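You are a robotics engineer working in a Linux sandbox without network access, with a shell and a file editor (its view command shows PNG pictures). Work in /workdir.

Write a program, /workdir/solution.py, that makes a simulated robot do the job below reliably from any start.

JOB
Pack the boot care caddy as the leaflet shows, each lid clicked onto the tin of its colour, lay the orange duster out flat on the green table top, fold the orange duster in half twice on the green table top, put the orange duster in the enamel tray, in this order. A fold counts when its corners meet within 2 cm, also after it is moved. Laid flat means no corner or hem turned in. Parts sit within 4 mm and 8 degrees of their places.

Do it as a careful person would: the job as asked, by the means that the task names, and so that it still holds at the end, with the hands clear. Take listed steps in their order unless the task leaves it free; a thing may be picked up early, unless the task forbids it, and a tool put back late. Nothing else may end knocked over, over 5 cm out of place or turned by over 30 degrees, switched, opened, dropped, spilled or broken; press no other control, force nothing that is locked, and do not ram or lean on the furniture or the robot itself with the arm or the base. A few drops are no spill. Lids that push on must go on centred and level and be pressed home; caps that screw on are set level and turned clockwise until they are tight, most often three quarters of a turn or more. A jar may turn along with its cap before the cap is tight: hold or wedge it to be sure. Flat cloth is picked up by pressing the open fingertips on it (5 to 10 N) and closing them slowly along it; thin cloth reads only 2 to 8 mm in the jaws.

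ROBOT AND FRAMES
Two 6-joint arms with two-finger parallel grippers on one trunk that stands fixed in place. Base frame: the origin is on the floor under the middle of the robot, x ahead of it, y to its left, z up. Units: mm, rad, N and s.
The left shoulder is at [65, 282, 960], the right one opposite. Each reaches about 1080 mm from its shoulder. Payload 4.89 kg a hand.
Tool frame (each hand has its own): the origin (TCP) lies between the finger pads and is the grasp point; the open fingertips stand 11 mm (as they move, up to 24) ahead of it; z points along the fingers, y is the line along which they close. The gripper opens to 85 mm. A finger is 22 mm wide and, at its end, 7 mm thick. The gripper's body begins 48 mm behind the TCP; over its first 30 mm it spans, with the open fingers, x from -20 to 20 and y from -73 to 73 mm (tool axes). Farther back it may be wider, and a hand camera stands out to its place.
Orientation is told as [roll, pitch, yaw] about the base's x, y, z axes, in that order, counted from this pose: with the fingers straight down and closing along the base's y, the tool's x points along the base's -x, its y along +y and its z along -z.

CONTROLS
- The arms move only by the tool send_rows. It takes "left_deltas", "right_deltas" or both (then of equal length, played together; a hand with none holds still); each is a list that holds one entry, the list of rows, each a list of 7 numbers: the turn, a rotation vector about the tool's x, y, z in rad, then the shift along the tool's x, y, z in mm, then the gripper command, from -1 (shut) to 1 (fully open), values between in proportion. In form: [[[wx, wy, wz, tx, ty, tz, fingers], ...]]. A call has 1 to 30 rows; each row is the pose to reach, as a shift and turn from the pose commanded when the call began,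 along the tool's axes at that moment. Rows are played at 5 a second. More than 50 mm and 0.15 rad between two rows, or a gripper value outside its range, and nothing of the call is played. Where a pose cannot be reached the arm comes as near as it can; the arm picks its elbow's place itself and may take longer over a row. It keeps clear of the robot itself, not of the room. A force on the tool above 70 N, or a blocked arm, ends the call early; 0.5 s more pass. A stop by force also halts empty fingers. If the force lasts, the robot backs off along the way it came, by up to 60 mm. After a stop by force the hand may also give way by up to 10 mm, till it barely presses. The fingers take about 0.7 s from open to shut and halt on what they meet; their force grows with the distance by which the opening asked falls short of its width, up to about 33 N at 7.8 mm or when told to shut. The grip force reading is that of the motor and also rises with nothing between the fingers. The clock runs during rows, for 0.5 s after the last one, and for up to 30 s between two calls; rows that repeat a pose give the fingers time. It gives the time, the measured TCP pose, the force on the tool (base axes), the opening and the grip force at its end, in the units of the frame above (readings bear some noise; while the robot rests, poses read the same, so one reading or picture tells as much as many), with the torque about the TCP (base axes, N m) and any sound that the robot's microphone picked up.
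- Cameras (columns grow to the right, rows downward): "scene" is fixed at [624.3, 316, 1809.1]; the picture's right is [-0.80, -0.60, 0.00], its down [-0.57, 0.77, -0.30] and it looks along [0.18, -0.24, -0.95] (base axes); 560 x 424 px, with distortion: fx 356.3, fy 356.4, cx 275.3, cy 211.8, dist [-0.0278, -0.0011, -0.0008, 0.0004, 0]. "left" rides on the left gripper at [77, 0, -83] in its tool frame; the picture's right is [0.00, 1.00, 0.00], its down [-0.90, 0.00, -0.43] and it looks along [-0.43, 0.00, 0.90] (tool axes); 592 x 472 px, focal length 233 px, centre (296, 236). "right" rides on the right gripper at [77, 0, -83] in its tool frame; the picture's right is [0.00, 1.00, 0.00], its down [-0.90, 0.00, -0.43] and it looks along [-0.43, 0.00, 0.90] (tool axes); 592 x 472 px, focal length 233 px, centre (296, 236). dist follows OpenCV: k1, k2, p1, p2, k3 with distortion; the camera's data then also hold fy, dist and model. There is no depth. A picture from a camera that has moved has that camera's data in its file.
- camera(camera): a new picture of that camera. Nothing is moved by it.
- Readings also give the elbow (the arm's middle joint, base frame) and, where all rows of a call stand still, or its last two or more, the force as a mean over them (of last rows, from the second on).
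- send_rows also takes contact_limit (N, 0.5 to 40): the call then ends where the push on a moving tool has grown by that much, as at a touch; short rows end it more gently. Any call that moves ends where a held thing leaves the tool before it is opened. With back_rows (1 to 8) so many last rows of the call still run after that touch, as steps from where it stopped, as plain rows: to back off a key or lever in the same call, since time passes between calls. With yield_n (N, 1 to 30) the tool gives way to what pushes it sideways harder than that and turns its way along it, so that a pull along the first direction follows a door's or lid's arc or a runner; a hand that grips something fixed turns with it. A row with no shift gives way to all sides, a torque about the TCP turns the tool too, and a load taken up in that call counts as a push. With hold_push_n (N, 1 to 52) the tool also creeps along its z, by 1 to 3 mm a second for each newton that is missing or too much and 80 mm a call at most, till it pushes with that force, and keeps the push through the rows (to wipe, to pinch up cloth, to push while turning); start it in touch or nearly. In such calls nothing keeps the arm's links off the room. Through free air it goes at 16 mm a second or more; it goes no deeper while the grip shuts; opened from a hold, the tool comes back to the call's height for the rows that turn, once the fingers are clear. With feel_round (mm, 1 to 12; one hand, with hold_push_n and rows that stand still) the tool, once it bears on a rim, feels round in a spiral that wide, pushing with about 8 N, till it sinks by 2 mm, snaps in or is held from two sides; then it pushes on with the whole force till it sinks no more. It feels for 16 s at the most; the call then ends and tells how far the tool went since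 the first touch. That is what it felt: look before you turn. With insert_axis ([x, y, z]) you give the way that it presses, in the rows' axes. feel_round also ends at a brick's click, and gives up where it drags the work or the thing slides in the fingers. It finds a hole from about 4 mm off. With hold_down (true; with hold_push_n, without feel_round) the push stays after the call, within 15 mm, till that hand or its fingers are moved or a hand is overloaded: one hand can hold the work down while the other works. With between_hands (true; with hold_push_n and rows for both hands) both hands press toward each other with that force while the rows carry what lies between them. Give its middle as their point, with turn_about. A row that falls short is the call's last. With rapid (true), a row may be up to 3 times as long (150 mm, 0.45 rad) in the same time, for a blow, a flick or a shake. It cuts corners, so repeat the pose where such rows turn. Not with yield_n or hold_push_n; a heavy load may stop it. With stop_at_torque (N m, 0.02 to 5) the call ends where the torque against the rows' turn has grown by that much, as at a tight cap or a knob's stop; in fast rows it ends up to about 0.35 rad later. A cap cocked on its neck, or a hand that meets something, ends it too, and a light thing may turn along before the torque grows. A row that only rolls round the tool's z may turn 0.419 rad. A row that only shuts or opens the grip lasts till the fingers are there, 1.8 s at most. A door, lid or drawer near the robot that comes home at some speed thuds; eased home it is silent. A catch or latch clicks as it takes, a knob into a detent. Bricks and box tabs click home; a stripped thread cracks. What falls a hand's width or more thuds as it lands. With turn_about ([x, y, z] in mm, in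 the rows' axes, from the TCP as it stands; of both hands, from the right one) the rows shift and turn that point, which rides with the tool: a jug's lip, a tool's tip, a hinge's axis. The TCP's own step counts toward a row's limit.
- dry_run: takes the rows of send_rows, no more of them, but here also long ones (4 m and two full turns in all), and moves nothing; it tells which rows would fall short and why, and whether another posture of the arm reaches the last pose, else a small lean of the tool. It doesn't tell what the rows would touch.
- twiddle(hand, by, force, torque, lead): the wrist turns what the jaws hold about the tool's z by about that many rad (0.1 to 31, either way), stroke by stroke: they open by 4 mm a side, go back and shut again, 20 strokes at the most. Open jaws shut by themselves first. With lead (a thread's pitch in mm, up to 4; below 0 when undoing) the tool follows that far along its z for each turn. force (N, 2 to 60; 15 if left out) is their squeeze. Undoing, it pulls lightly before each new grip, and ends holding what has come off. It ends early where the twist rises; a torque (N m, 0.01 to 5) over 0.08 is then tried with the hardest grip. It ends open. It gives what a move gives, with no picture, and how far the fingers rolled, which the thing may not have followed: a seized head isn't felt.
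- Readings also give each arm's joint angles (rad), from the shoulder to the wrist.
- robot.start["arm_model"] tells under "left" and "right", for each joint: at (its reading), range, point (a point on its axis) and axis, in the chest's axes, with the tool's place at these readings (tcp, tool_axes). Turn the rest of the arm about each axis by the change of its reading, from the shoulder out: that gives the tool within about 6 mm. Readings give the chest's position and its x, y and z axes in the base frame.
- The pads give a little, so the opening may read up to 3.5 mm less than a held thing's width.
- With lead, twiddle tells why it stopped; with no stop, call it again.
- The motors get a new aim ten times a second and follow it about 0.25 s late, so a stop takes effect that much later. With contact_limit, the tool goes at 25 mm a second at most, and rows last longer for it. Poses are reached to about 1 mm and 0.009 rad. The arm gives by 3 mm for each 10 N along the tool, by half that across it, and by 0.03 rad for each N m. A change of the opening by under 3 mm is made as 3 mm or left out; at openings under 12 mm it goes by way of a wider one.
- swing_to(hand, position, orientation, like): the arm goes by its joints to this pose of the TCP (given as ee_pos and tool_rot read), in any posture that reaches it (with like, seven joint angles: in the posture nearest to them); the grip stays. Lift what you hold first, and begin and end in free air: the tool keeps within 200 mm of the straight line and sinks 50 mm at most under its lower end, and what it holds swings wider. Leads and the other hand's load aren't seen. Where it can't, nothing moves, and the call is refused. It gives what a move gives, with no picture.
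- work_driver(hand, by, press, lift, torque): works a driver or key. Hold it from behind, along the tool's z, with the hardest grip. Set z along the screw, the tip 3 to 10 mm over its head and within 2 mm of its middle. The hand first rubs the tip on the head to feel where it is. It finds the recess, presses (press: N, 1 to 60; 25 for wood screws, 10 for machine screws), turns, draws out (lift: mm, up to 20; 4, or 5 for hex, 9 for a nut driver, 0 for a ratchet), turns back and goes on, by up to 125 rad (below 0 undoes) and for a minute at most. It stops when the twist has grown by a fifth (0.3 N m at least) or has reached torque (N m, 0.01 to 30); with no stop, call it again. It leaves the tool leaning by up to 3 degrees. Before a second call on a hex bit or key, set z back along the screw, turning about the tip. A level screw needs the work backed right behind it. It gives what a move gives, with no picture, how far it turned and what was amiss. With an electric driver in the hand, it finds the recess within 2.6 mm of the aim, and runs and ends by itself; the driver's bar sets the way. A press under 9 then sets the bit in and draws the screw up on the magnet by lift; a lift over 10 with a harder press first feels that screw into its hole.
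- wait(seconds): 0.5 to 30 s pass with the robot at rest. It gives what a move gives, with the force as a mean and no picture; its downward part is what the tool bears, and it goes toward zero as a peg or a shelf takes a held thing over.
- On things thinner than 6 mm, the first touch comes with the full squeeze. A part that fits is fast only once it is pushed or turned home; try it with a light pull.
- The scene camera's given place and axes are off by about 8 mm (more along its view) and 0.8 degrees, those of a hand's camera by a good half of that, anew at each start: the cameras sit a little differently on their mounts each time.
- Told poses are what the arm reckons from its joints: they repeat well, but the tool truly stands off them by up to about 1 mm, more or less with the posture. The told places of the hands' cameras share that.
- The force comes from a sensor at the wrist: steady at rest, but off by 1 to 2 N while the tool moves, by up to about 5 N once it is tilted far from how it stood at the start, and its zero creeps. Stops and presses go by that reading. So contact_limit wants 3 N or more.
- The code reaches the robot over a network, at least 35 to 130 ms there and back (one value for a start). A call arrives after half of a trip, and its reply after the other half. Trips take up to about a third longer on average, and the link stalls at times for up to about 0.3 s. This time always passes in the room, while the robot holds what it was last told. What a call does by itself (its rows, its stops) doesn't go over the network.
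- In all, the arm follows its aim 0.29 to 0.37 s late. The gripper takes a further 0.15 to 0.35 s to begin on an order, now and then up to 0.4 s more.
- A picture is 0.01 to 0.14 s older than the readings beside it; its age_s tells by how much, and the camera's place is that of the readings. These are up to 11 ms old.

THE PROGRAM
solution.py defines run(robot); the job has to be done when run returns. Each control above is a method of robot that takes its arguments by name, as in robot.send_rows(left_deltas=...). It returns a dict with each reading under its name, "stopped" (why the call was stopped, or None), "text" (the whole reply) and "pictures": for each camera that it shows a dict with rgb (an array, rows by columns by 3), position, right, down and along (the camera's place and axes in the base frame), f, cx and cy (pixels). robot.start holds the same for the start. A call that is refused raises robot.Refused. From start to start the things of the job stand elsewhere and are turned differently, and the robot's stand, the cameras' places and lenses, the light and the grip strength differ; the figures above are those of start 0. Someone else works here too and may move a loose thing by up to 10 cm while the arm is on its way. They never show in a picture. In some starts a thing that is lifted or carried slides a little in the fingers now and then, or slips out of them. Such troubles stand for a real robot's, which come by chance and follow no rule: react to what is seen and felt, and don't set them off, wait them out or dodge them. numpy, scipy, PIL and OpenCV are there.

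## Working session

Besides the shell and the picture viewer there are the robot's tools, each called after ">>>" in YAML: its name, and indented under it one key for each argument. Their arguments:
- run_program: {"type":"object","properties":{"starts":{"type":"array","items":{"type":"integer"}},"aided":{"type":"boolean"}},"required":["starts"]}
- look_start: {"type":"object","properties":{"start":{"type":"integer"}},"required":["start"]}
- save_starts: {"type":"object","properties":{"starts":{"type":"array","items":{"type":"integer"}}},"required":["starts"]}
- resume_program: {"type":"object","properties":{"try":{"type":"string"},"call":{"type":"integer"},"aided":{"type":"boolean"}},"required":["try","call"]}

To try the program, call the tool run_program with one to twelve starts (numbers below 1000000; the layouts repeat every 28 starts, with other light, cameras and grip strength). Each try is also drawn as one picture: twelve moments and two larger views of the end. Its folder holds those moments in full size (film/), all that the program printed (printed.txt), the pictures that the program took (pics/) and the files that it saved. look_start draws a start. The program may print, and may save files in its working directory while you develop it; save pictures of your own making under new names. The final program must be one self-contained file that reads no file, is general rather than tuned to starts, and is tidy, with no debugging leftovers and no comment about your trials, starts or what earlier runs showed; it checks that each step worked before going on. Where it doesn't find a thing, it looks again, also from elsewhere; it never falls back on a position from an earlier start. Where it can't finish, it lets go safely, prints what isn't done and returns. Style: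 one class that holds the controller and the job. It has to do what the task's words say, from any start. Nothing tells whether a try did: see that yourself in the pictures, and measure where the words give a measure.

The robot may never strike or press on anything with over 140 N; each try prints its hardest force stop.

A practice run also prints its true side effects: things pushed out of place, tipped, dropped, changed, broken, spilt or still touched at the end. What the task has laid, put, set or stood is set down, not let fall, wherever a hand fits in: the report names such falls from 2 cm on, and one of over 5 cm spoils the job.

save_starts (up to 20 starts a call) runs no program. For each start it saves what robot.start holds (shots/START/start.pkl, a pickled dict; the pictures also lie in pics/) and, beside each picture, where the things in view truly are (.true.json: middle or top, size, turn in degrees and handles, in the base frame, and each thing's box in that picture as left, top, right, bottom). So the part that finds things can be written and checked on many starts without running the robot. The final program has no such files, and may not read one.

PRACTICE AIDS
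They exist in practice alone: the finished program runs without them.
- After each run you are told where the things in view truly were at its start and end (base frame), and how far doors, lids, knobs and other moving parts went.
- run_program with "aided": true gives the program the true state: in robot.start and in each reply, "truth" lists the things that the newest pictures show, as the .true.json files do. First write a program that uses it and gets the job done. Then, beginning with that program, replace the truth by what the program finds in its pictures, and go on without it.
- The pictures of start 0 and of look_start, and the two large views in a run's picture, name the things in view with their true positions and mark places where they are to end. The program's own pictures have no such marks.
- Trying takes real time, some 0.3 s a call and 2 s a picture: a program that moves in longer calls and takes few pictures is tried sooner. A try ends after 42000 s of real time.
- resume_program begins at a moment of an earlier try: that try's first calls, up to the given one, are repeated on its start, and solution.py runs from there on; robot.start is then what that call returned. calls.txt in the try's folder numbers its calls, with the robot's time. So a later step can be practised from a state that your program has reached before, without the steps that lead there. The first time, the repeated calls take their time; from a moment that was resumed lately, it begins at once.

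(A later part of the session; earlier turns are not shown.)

>>> run_program:
  starts: [280,282,284,287,289,291,293,296,299,301,303,306]
  aided: true

```text
start 280: the program ran to its end; ended at 762 s after 380 calls; force stops 0; side effects: none; picture: runs/078_start280/film.png
truly, at the start (base frame, mm): boot care caddy middle [956.0, 351.0, 753.0], turned -92.0 degrees; black polish tin middle [733.0, 222.0, 757.0], turned 140.0 degrees; red polish tin middle [790.0, 25.0, 757.0], turned -13.0 degrees; green polish tin middle [745.0, 407.0, 757.0], turned 74.0 degrees; black shoe brush middle [941.0, 154.0, 757.0], turned -108.0 degrees; yellow shoe brush middle [823.0, 306.0, 757.0], turned -99.0 degrees; leather oil bottle middle [871.0, 130.0, 777.0], turned -4.0 degrees; black tin lid middle [667.0, 135.0, 746.0], turned -94.0 degrees; red tin lid middle [646.0, 439.0, 746.0], turned 39.0 degrees; green tin lid middle [693.0, 322.0, 746.0], turned -125.0 degrees; orange duster middle [941.0, -319.0, 763.0], its own corners [[997.0, -248.0, 744.0], [1008.0, -305.0, 750.0], [828.0, -340.0, 741.0], [893.0, -220.0, 747.0]], 28% lying open; green table top top [850.0, -210.0, 740.0], turned -90.0 degrees; tray top [726.0, -229.0, 744.0], turned -95.0 degrees; enamel tray middle [726.0, -229.0, 752.0], turned -95.0 degrees
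truly, at the end (base frame, mm): boot care caddy middle [957.0, 351.0, 753.0], turned -92.0 degrees; green polish tin middle [978.0, 306.0, 769.0], turned 66.0 degrees; black shoe brush middle [923.0, 416.0, 769.0], turned -92.0 degrees; yellow shoe brush middle [920.0, 292.0, 769.0], turned -92.0 degrees; leather oil bottle middle [974.0, 248.0, 789.0], turned 12.0 degrees; black tin lid middle [982.0, 442.0, 783.0], turned -52.0 degrees; red tin lid middle [980.0, 375.0, 783.0], turned 67.0 degrees; green tin lid middle [978.0, 306.0, 783.0], turned -85.0 degrees; orange duster middle [724.0, -230.0, 748.0], its own corners [[647.0, -289.0, 748.0], [651.0, -289.0, 756.0], [647.0, -298.0, 745.0], [648.0, -295.0, 747.0]], 27% lying open; green table top top [850.0, -210.0, 740.0], turned -90.0 degrees; tray top [727.0, -229.0, 744.0], turned -95.0 degrees; enamel tray middle [727.0, -229.0, 752.0], turned -95.0 degrees; roller wing nut middle [790.0, -675.0, 883.0], turned -90.0 degrees; end collar middle [790.0, -675.0, 866.0], turned -90.0 degrees
The job is done.

start 282: the program ran to its end; ended at 822 s after 386 calls; force stops 0; side effects: none; picture: runs/078_start282/film.png
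truly, at the start (base frame, mm): boot care caddy middle [942.0, 282.0, 753.0], turned 109.0 degrees; black polish tin middle [738.0, 312.0, 757.0], turned -85.0 degrees; red polish tin middle [792.0, 214.0, 757.0], turned -20.0 degrees; green polish tin middle [744.0, 393.0, 757.0], turned -94.0 degrees; black shoe brush middle [768.0, 32.0, 757.0], turned -99.0 degrees; yellow shoe brush middle [803.0, 355.0, 757.0], turned -93.0 degrees; leather oil bottle middle [677.0, 49.0, 777.0], turned -119.0 degrees; black tin lid middle [662.0, 130.0, 746.0], turned -9.0 degrees; red tin lid middle [644.0, 373.0, 746.0], turned -20.0 degrees; green tin lid middle [671.0, 235.0, 746.0], turned -93.0 degrees; orange duster middle [952.0, -349.0, 764.0], its own corners [[1026.0, -280.0, 747.0], [1032.0, -348.0, 744.0], [849.0, -342.0, 741.0], [935.0, -259.0, 747.0]], 28% lying open; green table top top [850.0, -260.0, 740.0], turned -90.0 degrees; tray top [740.0, -289.0, 744.0], turned -97.0 degrees; enamel tray middle [740.0, -289.0, 752.0], turned -97.0 degrees
truly, at the end (base frame, mm): boot care caddy middle [945.0, 280.0, 753.0], turned 108.0 degrees; black polish tin middle [954.0, 186.0, 769.0], turned -96.0 degrees; red polish tin middle [931.0, 250.0, 769.0], turned -19.0 degrees; black shoe brush middle [998.0, 231.0, 769.0], turned -71.0 degrees; yellow shoe brush middle [958.0, 350.0, 769.0], turned 108.0 degrees; leather oil bottle middle [892.0, 371.0, 789.0], turned -143.0 degrees; black tin lid middle [954.0, 186.0, 783.0], turned 3.0 degrees; red tin lid middle [931.0, 250.0, 783.0], turned -56.0 degrees; green tin lid middle [910.0, 314.0, 783.0], turned -116.0 degrees; orange duster middle [743.0, -291.0, 751.0], its own corners [[663.0, -346.0,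 745.0], [664.0, -345.0, 751.0], [660.0, -343.0, 748.0], [667.0, -344.0, 747.0]], 26% lying open; green table top top [850.0, -260.0, 740.0], turned -90.0 degrees; tray top [740.0, -289.0, 744.0], turned -97.0 degrees; enamel tray middle [740.0, -289.0, 752.0], turned -97.0 degrees
The job is done.

start 284: the program ran to its end; ended at 1219 s after 588 calls; force stops 0; side effects: none; picture: runs/078_start284/film.png
truly, at the start (base frame, mm): boot care caddy middle [916.0, 132.0, 753.0], turned 87.0 degrees; black polish tin middle [765.0, 334.0, 757.0], turned -173.0 degrees; red polish tin middle [763.0, 241.0, 757.0], turned -83.0 degrees; green polish tin middle [778.0, 158.0, 757.0], turned -137.0 degrees; black shoe brush middle [741.0, -23.0, 757.0], turned 156.0 degrees; yellow shoe brush middle [901.0, 368.0, 757.0], turned 121.0 degrees; leather oil bottle middle [699.0, 120.0, 777.0], turned -58.0 degrees; black tin lid middle [628.0, 166.0, 746.0], turned 111.0 degrees; red tin lid middle [666.0, 394.0, 746.0], turned 121.0 degrees; green tin lid middle [635.0, 295.0, 746.0], turned 96.0 degrees; orange duster middle [950.0, -398.0, 762.0], its own corners [[1001.0, -332.0, 754.0], [1018.0, -386.0, 747.0], [838.0, -395.0, 741.0], [915.0, -293.0, 744.0]], 27% lying open; green table top top [850.0, -260.0, 740.0], turned -90.0 degrees; tray top [723.0, -375.0, 744.0], turned -84.0 degrees; enamel tray middle [723.0, -375.0, 752.0], turned -84.0 degrees
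truly, at the end (base frame, mm): boot care caddy middle [949.0, 135.0, 753.0], turned 92.0 degrees; black polish tin middle [928.0, 43.0, 769.0], turned 171.0 degrees; red polish tin middle [927.0, 110.0, 769.0], turned -87.0 degrees; green polish tin middle [925.0, 178.0, 769.0], turned -128.0 degrees; black shoe brush middle [985.0, 72.0, 769.0], turned 92.0 degrees; yellow shoe brush middle [983.0, 200.0, 769.0], turned -88.0 degrees; leather oil bottle middle [924.0, 238.0, 789.0], turned -110.0 degrees; black tin lid middle [928.0, 43.0, 783.0], turned 95.0 degrees; red tin lid middle [927.0, 110.0, 783.0], turned 69.0 degrees; green tin lid middle [925.0, 178.0, 783.0], turned 56.0 degrees; orange duster middle [698.0, 12.0, 737.0], its own corners [[578.0, -137.0, 706.0], [567.0, 156.0, 708.0], [842.0, 159.0, 741.0], [844.0, -134.0, 741.0]], 90% lying open; green table top top [850.0, -260.0, 740.0], turned -90.0 degrees; tray top [724.0, -375.0, 744.0], turned -84.0 degrees; enamel tray middle [724.0, -375.0, 752.0], turned -84.0 degrees
            ^^^^^^^^^^^^^^^^^^^^^^^^^^^
SystemError: budget

start 287: the program ran to its end; ended at 1183 s after 562 calls; force stops 0; side effects: none; picture: runs/078_start287/film.png
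truly, at the start (base frame, mm): boot care caddy middle [920.0, 197.0, 753.0], turned -87.0 degrees; black polish tin middle [727.0, 201.0, 757.0], turned -132.0 degrees; red polish tin middle [748.0, 375.0, 757.0], turned -93.0 degrees; green polish tin middle [731.0, -2.0, 757.0], turned -80.0 degrees; black shoe brush middle [862.0, -13.0, 757.0], turned 97.0 degrees; yellow shoe brush middle [823.0, 370.0, 757.0], turned -90.0 degrees; leather oil bottle middle [808.0, 238.0, 777.0], turned -107.0 degrees; black tin lid middle [721.0, 111.0, 746.0], turned -117.0 degrees; red tin lid middle [656.0, 418.0, 746.0], turned 38.0 degrees; green tin lid middle [696.0, 303.0, 746.0], turned -93.0 degrees; orange duster middle [951.0, -336.0, 763.0], its own corners [[1000.0, -258.0, 744.0], [1024.0, -321.0, 750.0], [863.0, -336.0, 741.0], [894.0, -251.0, 745.0]], 23% lying open; green table top top [850.0, -260.0, 740.0], turned -90.0 degrees; tray top [746.0, -376.0, 744.0], turned -81.0 degrees; enamel tray middle [746.0, -376.0, 752.0], turned -81.0 degrees
truly, at the end (base frame, mm): boot care caddy middle [957.0, 194.0, 753.0], turned -90.0 degrees; black polish tin middle [979.0, 287.0, 769.0], turned -126.0 degrees; red polish tin middle [980.0, 219.0, 769.0], turned -111.0 degrees; black shoe brush middle [923.0, 255.0, 769.0], turned -90.0 degrees; yellow shoe brush middle [922.0, 132.0, 769.0], turned 90.0 degrees; leather oil bottle middle [979.0, 92.0, 789.0], turned -162.0 degrees; black tin lid middle [979.0, 287.0, 783.0], turned -111.0 degrees; red tin lid middle [980.0, 219.0, 783.0], turned -16.0 degrees; green tin lid middle [980.0, 151.0, 783.0], turned -135.0 degrees; orange duster middle [745.0, -360.0, 751.0], its own corners [[686.0, -442.0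, 745.0], [683.0, -427.0, 747.0], [687.0, -439.0, 750.0], [689.0, -441.0, 755.0]], 26% lying open; green table top top [850.0, -260.0, 740.0], turned -90.0 degrees; tray top [746.0, -376.0, 744.0], turned -81.0 degrees; enamel tray middle [746.0, -376.0, 752.0], turned -81.0 degrees
The job is done.

start 289: the program ran to its end; ended at 729 s after 369 calls; force stops 0; side effects: none; picture: runs/078_start289/film.png
truly, at the start (base frame, mm): boot care caddy middle [966.0, 296.0, 753.0], turned -71.0 degrees; black polish tin middle [720.0, 298.0, 757.0], turned -60.0 degrees; red polish tin middle [745.0, 210.0, 757.0], turned -71.0 degrees; green polish tin middle [687.0, 50.0, 757.0], turned 33.0 degrees; black shoe brush middle [826.0, 170.0, 757.0], turned -74.0 degrees; yellow shoe brush middle [798.0, 374.0, 757.0], turned -176.0 degrees; leather oil bottle middle [880.0, -17.0, 777.0], turned -180.0 degrees; black tin lid middle [659.0, 206.0, 746.0], turned -90.0 degrees; red tin lid middle [652.0, 397.0, 746.0], turned -96.0 degrees; green tin lid middle [628.0, 301.0, 746.0], turned 80.0 degrees; orange duster middle [943.0, -376.0, 764.0], its own corners [[1001.0, -310.0, 744.0], [1025.0, -358.0, 745.0], [859.0, -373.0, 759.0], [884.0, -282.0, 746.0]], 28% lying open; green table top top [850.0, -260.0, 740.0], turned -90.0 degrees; tray top [737.0, -313.0, 744.0], turned -79.0 degrees; enamel tray middle [737.0, -313.0, 752.0], turned -79.0 degrees
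truly, at the end (base frame, mm): boot care caddy middle [972.0, 295.0, 753.0], turned -70.0 degrees; black polish tin middle [962.0, 390.0, 769.0], turned -60.0 degrees; red polish tin middle [984.0, 325.0, 769.0], turned -58.0 degrees; green polish tin middle [1008.0, 261.0, 769.0], turned 45.0 degrees; black shoe brush middle [918.0, 342.0, 769.0], turned -70.0 degrees; yellow shoe brush middle [960.0, 224.0, 769.0], turned 110.0 degrees; leather oil bottle middle [1028.0, 206.0, 789.0], turned 170.0 degrees; black tin lid middle [962.0, 390.0, 783.0], turned -88.0 degrees; red tin lid middle [984.0, 325.0, 783.0], turned -129.0 degrees; green tin lid middle [1008.0, 261.0, 783.0], turned 58.0 degrees; orange duster middle [737.0, -314.0, 748.0], its own corners [[680.0, -391.0, 751.0], [677.0, -389.0, 750.0], [682.0, -395.0, 748.0], [681.0, -400.0, 745.0]], 27% lying open; green table top top [850.0, -260.0, 740.0], turned -90.0 degrees; tray top [737.0, -313.0, 744.0], turned -79.0 degrees; enamel tray middle [737.0, -313.0, 752.0], turned -79.0 degrees
The job is done.

start 291: the program ran to its end; ended at 189 s after 116 calls; force stops 0; side effects: none; picture: runs/078_start291/film.png
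truly, at the start (base frame, mm): boot care caddy middle [917.0, 186.0, 753.0], turned -92.0 degrees; black polish tin middle [770.0, -8.0, 757.0], turned -104.0 degrees; red polish tin middle [668.0, 138.0, 757.0], turned -89.0 degrees; green polish tin middle [753.0, 159.0, 757.0], turned -52.0 degrees; black shoe brush middle [784.0, 324.0, 757.0], turned 172.0 degrees; yellow shoe brush middle [803.0, 402.0, 757.0], turned -33.0 degrees; leather oil bottle middle [649.0, -70.0, 777.0], turned -125.0 degrees; black tin lid middle [649.0, 217.0, 746.0], turned -9.0 degrees; red tin lid middle [648.0, 375.0, 746.0], turned -104.0 degrees; green tin lid middle [659.0, 293.0, 746.0], turned -90.0 degrees; orange duster middle [940.0, -324.0, 765.0], its own corners [[1007.0, -254.0, 744.0], [1019.0, -316.0, 749.0], [845.0, -329.0, 741.0], [915.0, -247.0, 748.0]], 25% lying open; green table top top [850.0, -260.0, 740.0], turned -90.0 degrees; tray top [739.0, -307.0, 744.0], turned -99.0 degrees; enamel tray middle [739.0, -307.0, 752.0], turned -99.0 degrees
truly, at the end (base frame, mm): boot care caddy middle [917.0, 185.0, 753.0], turned -92.0 degrees; black polish tin middle [943.0, 276.0, 769.0], turned -79.0 degrees; red polish tin middle [939.0, 207.0, 769.0], turned -92.0 degrees; green polish tin middle [753.0, 159.0, 757.0], turned -52.0 degrees; black shoe brush middle [784.0, 324.0, 757.0], turned 172.0 degrees; yellow shoe brush middle [803.0, 402.0, 757.0], turned -33.0 degrees; leather oil bottle middle [649.0, -70.0, 777.0], turned -125.0 degrees; black tin lid middle [649.0, 217.0, 746.0], turned -9.0 degrees; red tin lid middle [648.0, 375.0, 746.0], turned -104.0 degrees; green tin lid middle [659.0, 293.0, 746.0], turned -90.0 degrees; orange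 duster middle [940.0, -324.0, 765.0], its own corners [[1007.0, -254.0, 744.0], [1019.0, -316.0, 749.0], [845.0, -329.0, 741.0], [915.0, -247.0, 748.0]], 25% lying open; green table top top [850.0, -260.0, 740.0], turned -90.0 degrees; tray top [739.0, -307.0, 744.0], turned -99.0 degrees; enamel tray middle [739.0, -307.0, 752.0], turned -99.0 degrees
Not done: pack the caddy, lay the duster flat, fold it once, fold it again, put it in the tray

start 293: the program ran to its end; ended at 831 s after 408 calls; force stops 0; side effects: none; picture: runs/078_start293/film.png
truly, at the start (base frame, mm): boot care caddy middle [950.0, 309.0, 753.0], turned 76.0 degrees; black polish tin middle [739.0, 356.0, 757.0], turned -89.0 degrees; red polish tin middle [731.0, 253.0, 757.0], turned -117.0 degrees; green polish tin middle [732.0, 428.0, 757.0], turned 4.0 degrees; black shoe brush middle [810.0, 273.0, 757.0], turned 73.0 degrees; yellow shoe brush middle [824.0, 428.0, 757.0], turned -83.0 degrees; leather oil bottle middle [766.0, 38.0, 777.0], turned -145.0 degrees; black tin lid middle [648.0, 254.0, 746.0], turned 81.0 degrees; red tin lid middle [655.0, 366.0, 746.0], turned -81.0 degrees; green tin lid middle [861.0, 40.0, 746.0], turned -58.0 degrees; orange duster middle [942.0, -294.0, 763.0], its own corners [[988.0, -219.0, 757.0], [1025.0, -271.0, 749.0], [842.0, -317.0, 741.0], [896.0, -195.0, 745.0]], 28% lying open; green table top top [850.0, -210.0, 740.0], turned -90.0 degrees; tray top [727.0, -242.0, 744.0], turned -91.0 degrees; enamel tray middle [727.0, -242.0, 752.0], turned -91.0 degrees
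truly, at the end (base frame, mm): boot care caddy middle [951.0, 309.0, 753.0], turned 77.0 degrees; black polish tin middle [908.0, 224.0, 769.0], turned -60.0 degrees; black shoe brush middle [971.0, 240.0, 769.0], turned 77.0 degrees; yellow shoe brush middle [999.0, 362.0, 769.0], turned -103.0 degrees; leather oil bottle middle [953.0, 414.0, 789.0], turned -68.0 degrees; black tin lid middle [908.0, 224.0, 783.0], turned 74.0 degrees; red tin lid middle [924.0, 291.0, 783.0], turned -64.0 degrees; green tin lid middle [939.0, 357.0, 783.0], turned -5.0 degrees; orange duster middle [726.0, -242.0, 753.0], its own corners [[653.0, -304.0, 755.0], [661.0, -304.0, 753.0], [660.0, -309.0, 755.0], [656.0, -303.0, 757.0]], 24% lying open; green table top top [850.0, -210.0, 740.0], turned -90.0 degrees; tray top [727.0, -242.0, 744.0], turned -91.0 degrees; enamel tray middle [727.0, -242.0, 752.0], turned -91.0 degrees
The job is done.

start 296: the program ran to its end; ended at 183 s after 118 calls; force stops 0; side effects: none; picture: runs/078_start296/film.png
truly, at the start (base frame, mm): boot care caddy middle [390.0, 502.0, 753.0], turned 174.0 degrees; black polish tin middle [329.0, 377.0, 757.0], turned -131.0 degrees; red polish tin middle [705.0, 268.0, 757.0], turned -172.0 degrees; green polish tin middle [361.0, 247.0, 757.0], turned -103.0 degrees; black shoe brush middle [572.0, 257.0, 757.0], turned 99.0 degrees; yellow shoe brush middle [359.0, 309.0, 757.0], turned -3.0 degrees; leather oil bottle middle [648.0, 386.0, 777.0], turned -17.0 degrees; black tin lid middle [447.0, 171.0, 746.0], turned -31.0 degrees; red tin lid middle [318.0, 157.0, 746.0], turned 13.0 degrees; green tin lid middle [472.0, 321.0, 746.0], turned -122.0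 degrees; orange duster middle [1020.0, 445.0, 762.0], its own corners [[944.0, 520.0, 744.0], [1028.0, 547.0, 751.0], [1024.0, 371.0, 762.0], [937.0, 374.0, 745.0]], 25% lying open; green table top top [960.0, 350.0, 740.0], turned 0.0 degrees; tray top [923.0, 227.0, 744.0], turned 7.0 degrees; leaflet middle [495.0, 684.0, 873.0], turned 0.0 degrees
truly, at the end (base frame, mm): boot care caddy middle [390.0, 502.0, 753.0], turned 174.0 degrees; black polish tin middle [480.0, 471.0, 769.0], turned -137.0 degrees; red polish tin middle [412.0, 477.0, 769.0], turned -142.0 degrees; green polish tin middle [344.0, 486.0, 769.0], turned -5.0 degrees; black shoe brush middle [572.0, 257.0, 757.0], turned 99.0 degrees; yellow shoe brush middle [359.0, 309.0, 757.0], turned -3.0 degrees; leather oil bottle middle [648.0, 386.0, 777.0], turned -17.0 degrees; black tin lid middle [447.0, 171.0, 746.0], turned -31.0 degrees; red tin lid middle [318.0, 157.0, 746.0], turned 13.0 degrees; green tin lid middle [472.0, 321.0, 746.0], turned -122.0 degrees; orange duster middle [1020.0, 445.0, 762.0], its own corners [[944.0, 520.0, 744.0], [1028.0, 547.0, 751.0], [1024.0, 371.0, 762.0], [937.0, 374.0, 745.0]], 25% lying open; green table top top [960.0, 350.0, 740.0], turned 0.0 degrees; tray top [923.0, 227.0, 744.0], turned 7.0 degrees; leaflet middle [495.0, 684.0, 873.0], turned 0.0 degrees
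Not done: pack the caddy, lay the duster flat, fold it once, fold it again, put it in the tray

start 299: the program ran to its end; ended at 1084 s after 506 calls; force stops 0; side effects: none; picture: runs/078_start299/film.png
truly, at the start (base frame, mm): boot care caddy middle [969.0, 362.0, 753.0], turned -78.0 degrees; black polish tin middle [765.0, 204.0, 757.0], turned 37.0 degrees; red polish tin middle [852.0, 43.0, 757.0], turned 48.0 degrees; green polish tin middle [707.0, 409.0, 757.0], turned -85.0 degrees; black shoe brush middle [854.0, 159.0, 757.0], turned 109.0 degrees; yellow shoe brush middle [792.0, 389.0, 757.0], turned -77.0 degrees; leather oil bottle middle [657.0, 175.0, 777.0], turned -33.0 degrees; black tin lid middle [668.0, 246.0, 746.0], turned -90.0 degrees; red tin lid middle [620.0, 460.0, 746.0], turned -179.0 degrees; green tin lid middle [622.0, 342.0, 746.0], turned -139.0 degrees; orange duster middle [943.0, -335.0, 762.0], its own corners [[1015.0, -256.0, 749.0], [1008.0, -320.0, 757.0], [835.0, -334.0, 741.0], [924.0, -246.0, 745.0]], 27% lying open; green table top top [850.0, -210.0, 740.0], turned -90.0 degrees; tray top [715.0, -183.0, 744.0], turned -97.0 degrees; enamel tray middle [715.0, -183.0, 752.0], turned -97.0 degrees
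truly, at the end (base frame, mm): boot care caddy middle [969.0, 362.0, 753.0], turned -78.0 degrees; green polish tin middle [999.0, 323.0, 769.0], turned -92.0 degrees; black shoe brush middle [922.0, 414.0, 769.0], turned 102.0 degrees; yellow shoe brush middle [948.0, 292.0, 769.0], turned -78.0 degrees; leather oil bottle middle [1012.0, 265.0, 789.0], turned -16.0 degrees; black tin lid middle [972.0, 457.0, 783.0], turned -37.0 degrees; red tin lid middle [985.0, 390.0, 783.0], turned 139.0 degrees; green tin lid middle [999.0, 323.0, 783.0], turned -169.0 degrees; orange duster middle [714.0, -186.0, 751.0], its own corners [[637.0, -246.0, 750.0], [638.0, -248.0, 748.0], [637.0, -250.0, 745.0], [642.0, -246.0, 753.0]], 25% lying open; green table top top [850.0, -210.0, 740.0], turned -90.0 degrees; tray top [715.0, -183.0, 744.0], turned -97.0 degrees; roller wing nut middle [790.0, -675.0, 883.0], turned -90.0 degrees; end collar middle [790.0, -675.0, 866.0], turned -90.0 degrees; enamel tray middle [715.0, -183.0, 752.0], turned -97.0 degrees
The job is done.

start 301: the program ran to its end; ended at 832 s after 410 calls; force stops 0; side effects: none; picture: runs/078_start301/film.png
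truly, at the start (base frame, mm): boot care caddy middle [971.0, 293.0, 753.0], turned 71.0 degrees; black polish tin middle [813.0, 226.0, 757.0], turned 80.0 degrees; red polish tin middle [762.0, -12.0, 757.0], turned 163.0 degrees; green polish tin middle [727.0, 379.0, 757.0], turned -102.0 degrees; black shoe brush middle [641.0, 356.0, 757.0], turned 73.0 degrees; yellow shoe brush middle [972.0, 17.0, 757.0], turned -15.0 degrees; leather oil bottle middle [859.0, 8.0, 777.0], turned -105.0 degrees; black tin lid middle [740.0, 129.0, 746.0], turned -80.0 degrees; red tin lid middle [646.0, 207.0, 746.0], turned -174.0 degrees; green tin lid middle [820.0, 318.0, 746.0], turned -91.0 degrees; orange duster middle [937.0, -371.0, 763.0], its own corners [[977.0, -300.0, 744.0], [1018.0, -361.0, 750.0], [834.0, -388.0, 741.0], [888.0, -286.0, 745.0]], 25% lying open; green table top top [850.0, -260.0, 740.0], turned -90.0 degrees; tray top [728.0, -339.0, 744.0], turned -95.0 degrees; enamel tray middle [728.0, -339.0, 752.0], turned -95.0 degrees
truly, at the end (base frame, mm): boot care caddy middle [970.0, 294.0, 753.0], turned 72.0 degrees; black polish tin middle [920.0, 213.0, 769.0], turned 80.0 degrees; red polish tin middle [941.0, 277.0, 769.0], turned -174.0 degrees; green polish tin middle [962.0, 343.0, 769.0], turned -117.0 degrees; black shoe brush middle [983.0, 225.0, 769.0], turned 71.0 degrees; yellow shoe brush middle [1023.0, 342.0, 769.0], turned 70.0 degrees; leather oil bottle middle [982.0, 399.0, 789.0], turned -34.0 degrees; black tin lid middle [920.0, 213.0, 783.0], turned -57.0 degrees; red tin lid middle [941.0, 277.0, 783.0], turned -139.0 degrees; green tin lid middle [962.0, 343.0, 783.0], turned -70.0 degrees; orange duster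 middle [726.0, -336.0, 750.0], its own corners [[652.0, -400.0, 748.0], [660.0, -401.0, 747.0], [659.0, -404.0, 745.0], [656.0, -397.0, 756.0]], 25% lying open; green table top top [850.0, -260.0, 740.0], turned -90.0 degrees; tray top [728.0, -339.0, 744.0], turned -95.0 degrees; enamel tray middle [728.0, -339.0, 752.0], turned -95.0 degrees
The job is done.

start 303: the program ran to its end; ended at 848 s after 423 calls; force stops 0; side effects: none; picture: runs/078_start303/film.png
truly, at the start (base frame, mm): boot care caddy middle [935.0, 182.0, 753.0], turned -89.0 degrees; black polish tin middle [737.0, 289.0, 757.0], turned -96.0 degrees; red polish tin middle [816.0, 249.0, 757.0], turned -29.0 degrees; green polish tin middle [740.0, 385.0, 757.0], turned -99.0 degrees; black shoe brush middle [750.0, 151.0, 757.0], turned -168.0 degrees; yellow shoe brush middle [807.0, 371.0, 757.0], turned -88.0 degrees; leather oil bottle middle [791.0, -40.0, 777.0], turned 62.0 degrees; black tin lid middle [771.0, 51.0, 746.0], turned 163.0 degrees; red tin lid middle [640.0, 385.0, 746.0], turned 4.0 degrees; green tin lid middle [649.0, 237.0, 746.0], turned -77.0 degrees; orange duster middle [938.0, -355.0, 764.0], its own corners [[1019.0, -285.0, 755.0], [1014.0, -360.0, 744.0], [832.0, -346.0, 741.0], [908.0, -253.0, 744.0]], 28% lying open; green table top top [850.0, -260.0, 740.0], turned -90.0 degrees; tray top [727.0, -310.0, 744.0], turned -95.0 degrees; enamel tray middle [727.0, -310.0, 752.0], turned -95.0 degrees
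truly, at the end (base frame, mm): boot care caddy middle [975.0, 180.0, 753.0], turned -90.0 degrees; black polish tin middle [997.0, 273.0, 769.0], turned -102.0 degrees; red polish tin middle [996.0, 204.0, 769.0], turned -34.0 degrees; black shoe brush middle [939.0, 240.0, 769.0], turned 90.0 degrees; yellow shoe brush middle [940.0, 116.0, 769.0], turned 89.0 degrees; leather oil bottle middle [997.0, 77.0, 789.0], turned 79.0 degrees; black tin lid middle [997.0, 273.0, 783.0], turned 169.0 degrees; red tin lid middle [996.0, 204.0, 783.0], turned -50.0 degrees; green tin lid middle [997.0, 136.0, 783.0], turned -122.0 degrees; orange duster middle [726.0, -311.0, 750.0], its own corners [[647.0, -370.0, 745.0], [650.0, -367.0, 750.0], [647.0, -367.0, 748.0], [649.0, -368.0, 747.0]], 25% lying open; green table top top [850.0, -260.0, 740.0], turned -90.0 degrees; tray top [727.0, -310.0, 744.0], turned -95.0 degrees; enamel tray middle [727.0, -310.0, 752.0], turned -95.0 degrees
The job is done.

start 306: the program ran to its end; ended at 1258 s after 622 calls; force stops 0; side effects: none; picture: runs/078_start306/film.png
truly, at the start (base frame, mm): boot care caddy middle [447.0, 510.0, 753.0], turned -149.0 degrees; black polish tin middle [256.0, 471.0, 757.0], turned 92.0 degrees; red polish tin middle [417.0, 298.0, 757.0], turned 1.0 degrees; green polish tin middle [250.0, 324.0, 757.0], turned -26.0 degrees; black shoe brush middle [545.0, 334.0, 757.0], turned 164.0 degrees; yellow shoe brush middle [367.0, 368.0, 757.0], turned 179.0 degrees; leather oil bottle middle [335.0, 318.0, 777.0], turned 123.0 degrees; black tin lid middle [524.0, 222.0, 746.0], turned 120.0 degrees; red tin lid middle [269.0, 226.0, 746.0], turned 165.0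 degrees; green tin lid middle [410.0, 211.0, 746.0], turned 18.0 degrees; orange duster middle [970.0, 499.0, 764.0], its own corners [[906.0, 569.0, 744.0], [968.0, 591.0, 744.0], [960.0, 415.0, 760.0], [877.0, 482.0, 744.0]], 26% lying open; green table top top [910.0, 400.0, 740.0], turned 0.0 degrees; tray top [957.0, 314.0, 744.0], turned 0.0 degrees; leaflet middle [445.0, 734.0, 873.0], turned 0.0 degrees
truly, at the end (base frame, mm): boot care caddy middle [443.0, 556.0, 753.0], turned -166.0 degrees; black polish tin middle [538.0, 557.0, 769.0], turned 60.0 degrees; red polish tin middle [472.0, 541.0, 769.0], turned 15.0 degrees; green polish tin middle [405.0, 524.0, 769.0], turned -24.0 degrees; black shoe brush middle [495.0, 605.0, 769.0], turned -166.0 degrees; yellow shoe brush middle [374.0, 576.0, 769.0], turned -166.0 degrees; leather oil bottle middle [348.0, 510.0, 789.0], turned 124.0 degrees; black tin lid middle [538.0, 557.0, 783.0], turned 146.0 degrees; red tin lid middle [472.0, 541.0, 783.0], turned -170.0 degrees; green tin lid middle [405.0, 524.0, 783.0], turned 43.0 degrees; orange duster middle [499.0, 305.0, 743.0], its own corners [[644.0, 449.0, 741.0], [618.0, 166.0, 751.0], [391.0, 158.0, 741.0], [373.0, 431.0, 744.0]], 86% lying open; green table top top [910.0, 400.0, 740.0], turned 0.0 degrees; tray top [957.0, 314.0, 744.0], turned 0.0 degrees
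            ^^^^^^^^^^^^^^^^^^^^^^^^^^^
SystemError: budget
```

```bash
cd /workdir && dev/sum.sh 078 2>&1 | cut -c1-700 | head -80; tail -25 runs/078_start291/dbg.txt | cut -c1-260; tail -25 runs/078_start296/dbg.txt | cut -c1-260
```

```text
078_start280 [163:D0 0.28] p0.0/4.8 p3.2/3.2 p2.9/0.0 p2.9/2.6 [225:D0 0.74] turn_over(40) turn_over(2) c1.9/1.9 [262:D0 0.91] [272:D1 1.0 min290 top5] c1.9/1.9 [303:D2 0.49 [5, 8]] [313:D2 0.52 [5, 7]] c2.9/3.2 [344:D3 0.25 max10] c4.5 [379:D4 0.27 max15] 

078_start282 [166:D0 0.28] p0.0/3.1 p3.1/3.1 p3.1/2.0 [220:D0 0.71] wipe(61) wipe(2) [241:D0 0.8] turn_over(-4) c2.0/2.0 [268:D0 0.91] [278:D1 1.0 min290 top6] c2.0/1.7 [309:D2 0.51 [2, 3]] [319:D2 0.52 [3, 3]] c2.4/2.4 [350:D3 0.27 max11] c4.4 [385:D4 0.26 max7] 

078_start284 [172:D0 0.27] p0.0/5.5 p2.9/2.9 p2.9/0.7 p2.9/2.4 p3.1/2.4 p2.9/2.4 dodge p2.4/2.4 SPREAD [269:D0 0.55] turn_over(-3) turn_over(-1)x2 [301:D0 0.6] turn_over(0)x3 [333:D0 0.6] turn_over(0)x3 [365:D0 0.6] wipe(-180) wipe(-87) wipe(0) [398:D0 0.84] turn_over(10) c1.9/1.9 [425:D0 0.91] [435:D0 1.0] turn_over(0) c1.7/1.9 [462:D0 0.9] [472:D0 0.99] turn_over(0) c1.9/1.9 [499:D0 0.93] [509:D0 1.0] tauten(25) [519:D0 1.0] wipe(179) wipe(82) wipe(0) [551:D0 1.0] tauten(25) [561:D0 1.0] turn_over(-2) c1.7/1.9 [588:D0 0.9] 

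078_start287 [186:D0 0.23] p0.0/4.8 p2.4/3.6 p2.4/2.4 SPREAD [234:D0 0.81] wipe(-1) [244:D1 0.98 min289 top8] c2.0/2.0 [275:D0 0.45] turn_over(0)x3 [311:D0 0.44] turn_over(0)x3 [349:D0 0.43] p4.0/0.0x2 p4.0/4.0 p2.8/2.8 SPREAD [397:D0 0.71] [407:D0 0.73] turn_over(88) turn_over(0) c2.0/2.0 [444:D0 0.9] [454:D1 0.99 min290 top11] c2.0/2.0 [485:D2 0.51 [9, 14]] [495:D2 0.5 [8, 14]] c2.8/2.8 [526:D3 0.27 max18] c4.4 [561:D4 0.26 max17] 

078_start289 [167:D0 0.28] p0.0/6.8 p1.9/4.2 p1.9/2.3 SPREAD [214:D0 0.81] turn_over(-83) turn_over(-2) slip@242 c1.9/1.9 [252:D0 0.91] [262:D1 1.0 min290 top9] c1.9/1.9 [293:D2 0.5 [5, 6]] [303:D2 0.51 [4, 6]] c2.3/2.7 [334:D3 0.27 max5] c4.6 [368:D4 0.27 max13] 

078_start291 slip@15 slip@37 

078_start293 [163:D0 0.28] p0.0/0.8 !duster was not caught<finish_duster,flatten,take_hem,lift_heap> [179:D0 0.28] p0.0/1.9 p1.9/1.9 p1.9/4.5 p2.4/4.5 p2.4/1.9 SPREAD [246:D0 0.81] wipe(86) wipe(2) [271:D0 0.94] wipe(-91) wipe(-1) [296:D1 0.99 min288 top13] c1.6/1.9 [331:D2 0.52 [2, 4]] [341:D2 0.51 [2, 3]] c2.4/2.4 [372:D3 0.26 max9] c4.0 [407:D4 0.24 max9] 

078_start296 slip@43 

078_start299 [174:D0 0.27] p2.7 p3.4/2.7 p3.0/2.3 p2.7/2.3 SPREAD [229:D0 0.47] turn_over(9) turn_over(1) turn_over(0) [261:D0 0.45] turn_over(1)x3 [293:D0 0.45] p3.0/0.0 p2.3/2.3 p2.3/1.9 SPREAD [334:D0 0.55] wipe(-43) wipe(9) [355:D0 0.81] turn_over(6) c1.9/1.9 [384:D0 0.9] [396:D1 1.0 min289 top12] c1.9/1.5 [429:D2 0.51 [3, 4]] [439:D2 0.51 [3, 4]] c2.3/2.7 [470:D3 0.26 max9] c4.2 [505:D4 0.25 max10] 

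078_start301 [163:D0 0.25] p0.0/5.1 p2.3/4.3 p2.3/3.1 p0.0/2.3 p2.7/2.3 SPREAD [233:D0 0.7] turn_over(-158) turn_over(-64) turn_over(-22) [265:D0 0.74] turn_over(0) c2.0/2.0 [292:D0 0.93] [302:D1 1.0 min281 top9] c2.0/2.0 [333:D2 0.52 [5, 6]] [343:D2 0.51 [4, 7]] c2.3/3.1 [374:D3 0.27 max11] c4.7 [409:D4 0.25 max13] 

078_start303 slip@46 [186:D0 0.28] p0.0/4.0 p3.5/4.0 p3.5/0.0 p3.5/2.5 [247:D0 0.67] wipe(52) wipe(-21) wipe(-3) [278:D0 0.7] turn_over(1) c2.0/2.0 [305:D0 0.88] [315:D1 1.0 min291 top9] c2.0/2.0 [346:D2 0.53 [2, 2]] [356:D2 0.52 [2, 2]] c2.8/2.8 [387:D3 0.26 max8] c4.5 [422:D4 0.25 max7] 

078_start306 [171:D0 0.26] p3.2 p3.2/3.5 p1.6/3.2 p1.6/2.4 SPREAD [224:D0 0.49] wipe(67) wipe(11) !get at the duster<wipe,draw_in,glide,touch_down> [236:D0 0.56] wipe(102) wipe(10) !get at the duster<wipe,draw_in,glide,touch_down> [248:D0 0.64] turn_over(-171) turn_over(-79) turn_over(1) c1.9/0.0 !corners were not caught<smooth,turn_over,raise_hem,clasp> [294:D0 0.64] turn_over(3) c1.9/0.0 !corners were not caught<smooth,turn_over,raise_hem,clasp> [320:D0 0.55] p1.9/25.9 p1.9/2.7 p0.0/2.4 p2.4/2.4 SPREAD [368:D0 0.85] [378:D0 0.89] [388:D0 0.92] !get at the duster<flatten,draw_in,glide,touch_down> [392:D0 0.92] !get at the duster<flatten,draw_in,glide,touch_down> [396:D0 0.92] !get at the du

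 14 t=35 r=73 TOOK black tin pitch 0 hold [ 0.   0.  39.5] room 62.6 5.0 roll 0.0 w 49.3 err [0.3 0.2 0. ] yaw 0.0 tilt 0.0/0 @14
   [15 t=36.5] stopped in row 5 (left hand): the held thing left the tool; the commanded pose is now the measured one
 20 t=44 r=81 TOOK black tin pitch 0 hold [ 0.   0.  39.5] room 66.1 5.0 roll 0.0 w 49.6 err [ 0.3 -0.2  0. ] yaw 0.0 tilt 0.0/0 @20
 22 t=47 r=85  inhand black tin e 0.53 s 0.98 d [ 0.5 -0.2 -0. ] 0.0 | e 0.09 s 1.00 d [-0.6 -0.2  0.3] -1.4 | exp err [-0.5 -0.4  0.8] yaw 0.0 tilt 0.4/0 @22
 22 t=47 r=85  caddy ('sup 1.00 shown 0.76', 'err [ 0.3 -0.8  0. ] yaw -0.3 tilt 0.0/0 @22')
 25 t=51 r=89 touch black tin [ 0.1 -0.4  0.3] F [ 1.1 -0.6  4.7] w 49.6
 29 t=56 r=93  caddy ('sup 1.00 shown 0.81', 'err [ 0.2 -0.7  0. ] yaw -0.3 tilt 0.0/0 @29')
 29 t=56 r=93  SITS black tin e 0.18 s 0.99 shown 1.00 col 1.00 d [-0.2 -0.4  0. ] err [-0.1  0.3  0. ] yaw 0.0 tilt 0.0/0 @29
 34 t=64 r=100 TOOK red tin pitch 0 hold [ 0.   0.  39.5] room 16.5 5.0 roll 0.0 w 49.6 err [0.6 0.1 0. ] yaw 0.0 tilt 0.0/0 @34
 36 t=67 r=104  inhand red tin e 0.92 s 0.46 d [ 0.7  0.2 -0. ] 0.0 | e 0.28 s 0.96 d [ 0.6  0.1 -2.2] -7.6 | exp err [ 0.3 -0.6 -0.2] yaw 0.0 tilt 0.2/0 @36
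 36 t=67 r=104  caddy ('sup 0.99 shown 0.74', 'err [ 0.2 -0.6  0. ] yaw -0.3 tilt 0.0/0 @36')
   [37 t=69.0] stopped in row 2 (left hand): the held thing left the tool; the commanded pose is now the measured one
 39 t=71 r=109 touch red tin [-0.   0.2 21.1] F [-0.6 -0.6  1.5] w 0.0
 79 t=130 r=167 TOOK red tin None False
 97 t=157 r=192 TOOK red tin None False
115 t=184 r=217 TOOK red tin None False
 14 t=35 r=75 TOOK black tin pitch -5 hold [ 1.3  0.  40.4] room 15.8 5.0 roll 0.0 w 49.6 err [ 0.9 -0.1  0. ] yaw 0.0 tilt 0.0/0 @14
 16 t=37 r=78  inhand black tin e 0.28 s 0.95 d [1.1 0.  0.1] 0.0 | e 0.17 s 0.95 d [-0.7  0.1  1.2] -1.7 | exp err [ 0.4 -0.2  0.1] yaw 0.0 tilt 0.3/0 @16
 16 t=37 r=78  caddy ('sup 0.94 shown 0.71', 'err [-0.   0.2  0. ] yaw 0.0 tilt 0.0/0 @16')
 19 t=41 r=83 touch black tin [0.2 0.3 0. ] F [ 0.  -0.3  0.9] w 49.6
 23 t=46 r=87  caddy ('sup 0.98 shown 0.61', 'err [-0.   0.2  0. ] yaw 0.0 tilt 0.0/0 @23')
 23 t=46 r=87  SITS black tin e 0.23 s 1.00 shown 1.00 col 1.00 d [0.6 0.7 0. ] err [-0.8 -0.3  0. ] yaw 0.0 tilt 0.0/0 @23
 28 t=54 r=95 TOOK red tin pitch 0 hold [ 0.   0.  39.5] room 61.9 5.0 roll 0.0 w 49.6 err [-0.4 -0.4  0. ] yaw 0.0 tilt 0.0/0 @28
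 30 t=58 r=99  inhand red tin e 0.65 s 0.86 d [-0.5  0.2  0. ] 0.0 | e 0.19 s 0.96 d [-0.9 -0.2 -0.1] -1.2 | exp err [-0.9 -0.5 -0.5] yaw 0.0 tilt 0.2/0 @30
 30 t=58 r=99  caddy ('sup 0.94 shown 0.69', 'err [0.3 0.1 0. ] yaw -0.0 tilt 0.0/0 @30')
 33 t=62 r=104 touch red tin [ 0.1 -0.5 -0.2] F [-0.1 -0.6  0.2] w 49.6
 37 t=66 r=109  caddy ('sup 0.99 shown 0.76', 'err [ 0.1 -0.1  0. ] yaw 0.0 tilt 0.0/0 @37')
 37 t=66 r=109  SITS red tin e 0.17 s 1.00 shown 1.00 col 0.72 d [-0.  -0.5  0. ] err [-0.3  0.5  0. ] yaw 0.0 tilt 0.0/0 @37
 42 t=76 r=116 TOOK green tin pitch 0 hold [ 0.   0.  39.5] room 16.9 5.0 roll 0.0 w 49.6 err [0.3 0.8 0. ] yaw 0.0 tilt 0.0/0 @42
   [43 t=79.9] stopped in row 18 (left hand): the held thing left the tool; the commanded pose is now the measured one
 81 t=133 r=172 TOOK green tin None False
 99 t=157 r=195 TOOK green tin None False
117 t=180 r=217 TOOK green tin None False
```

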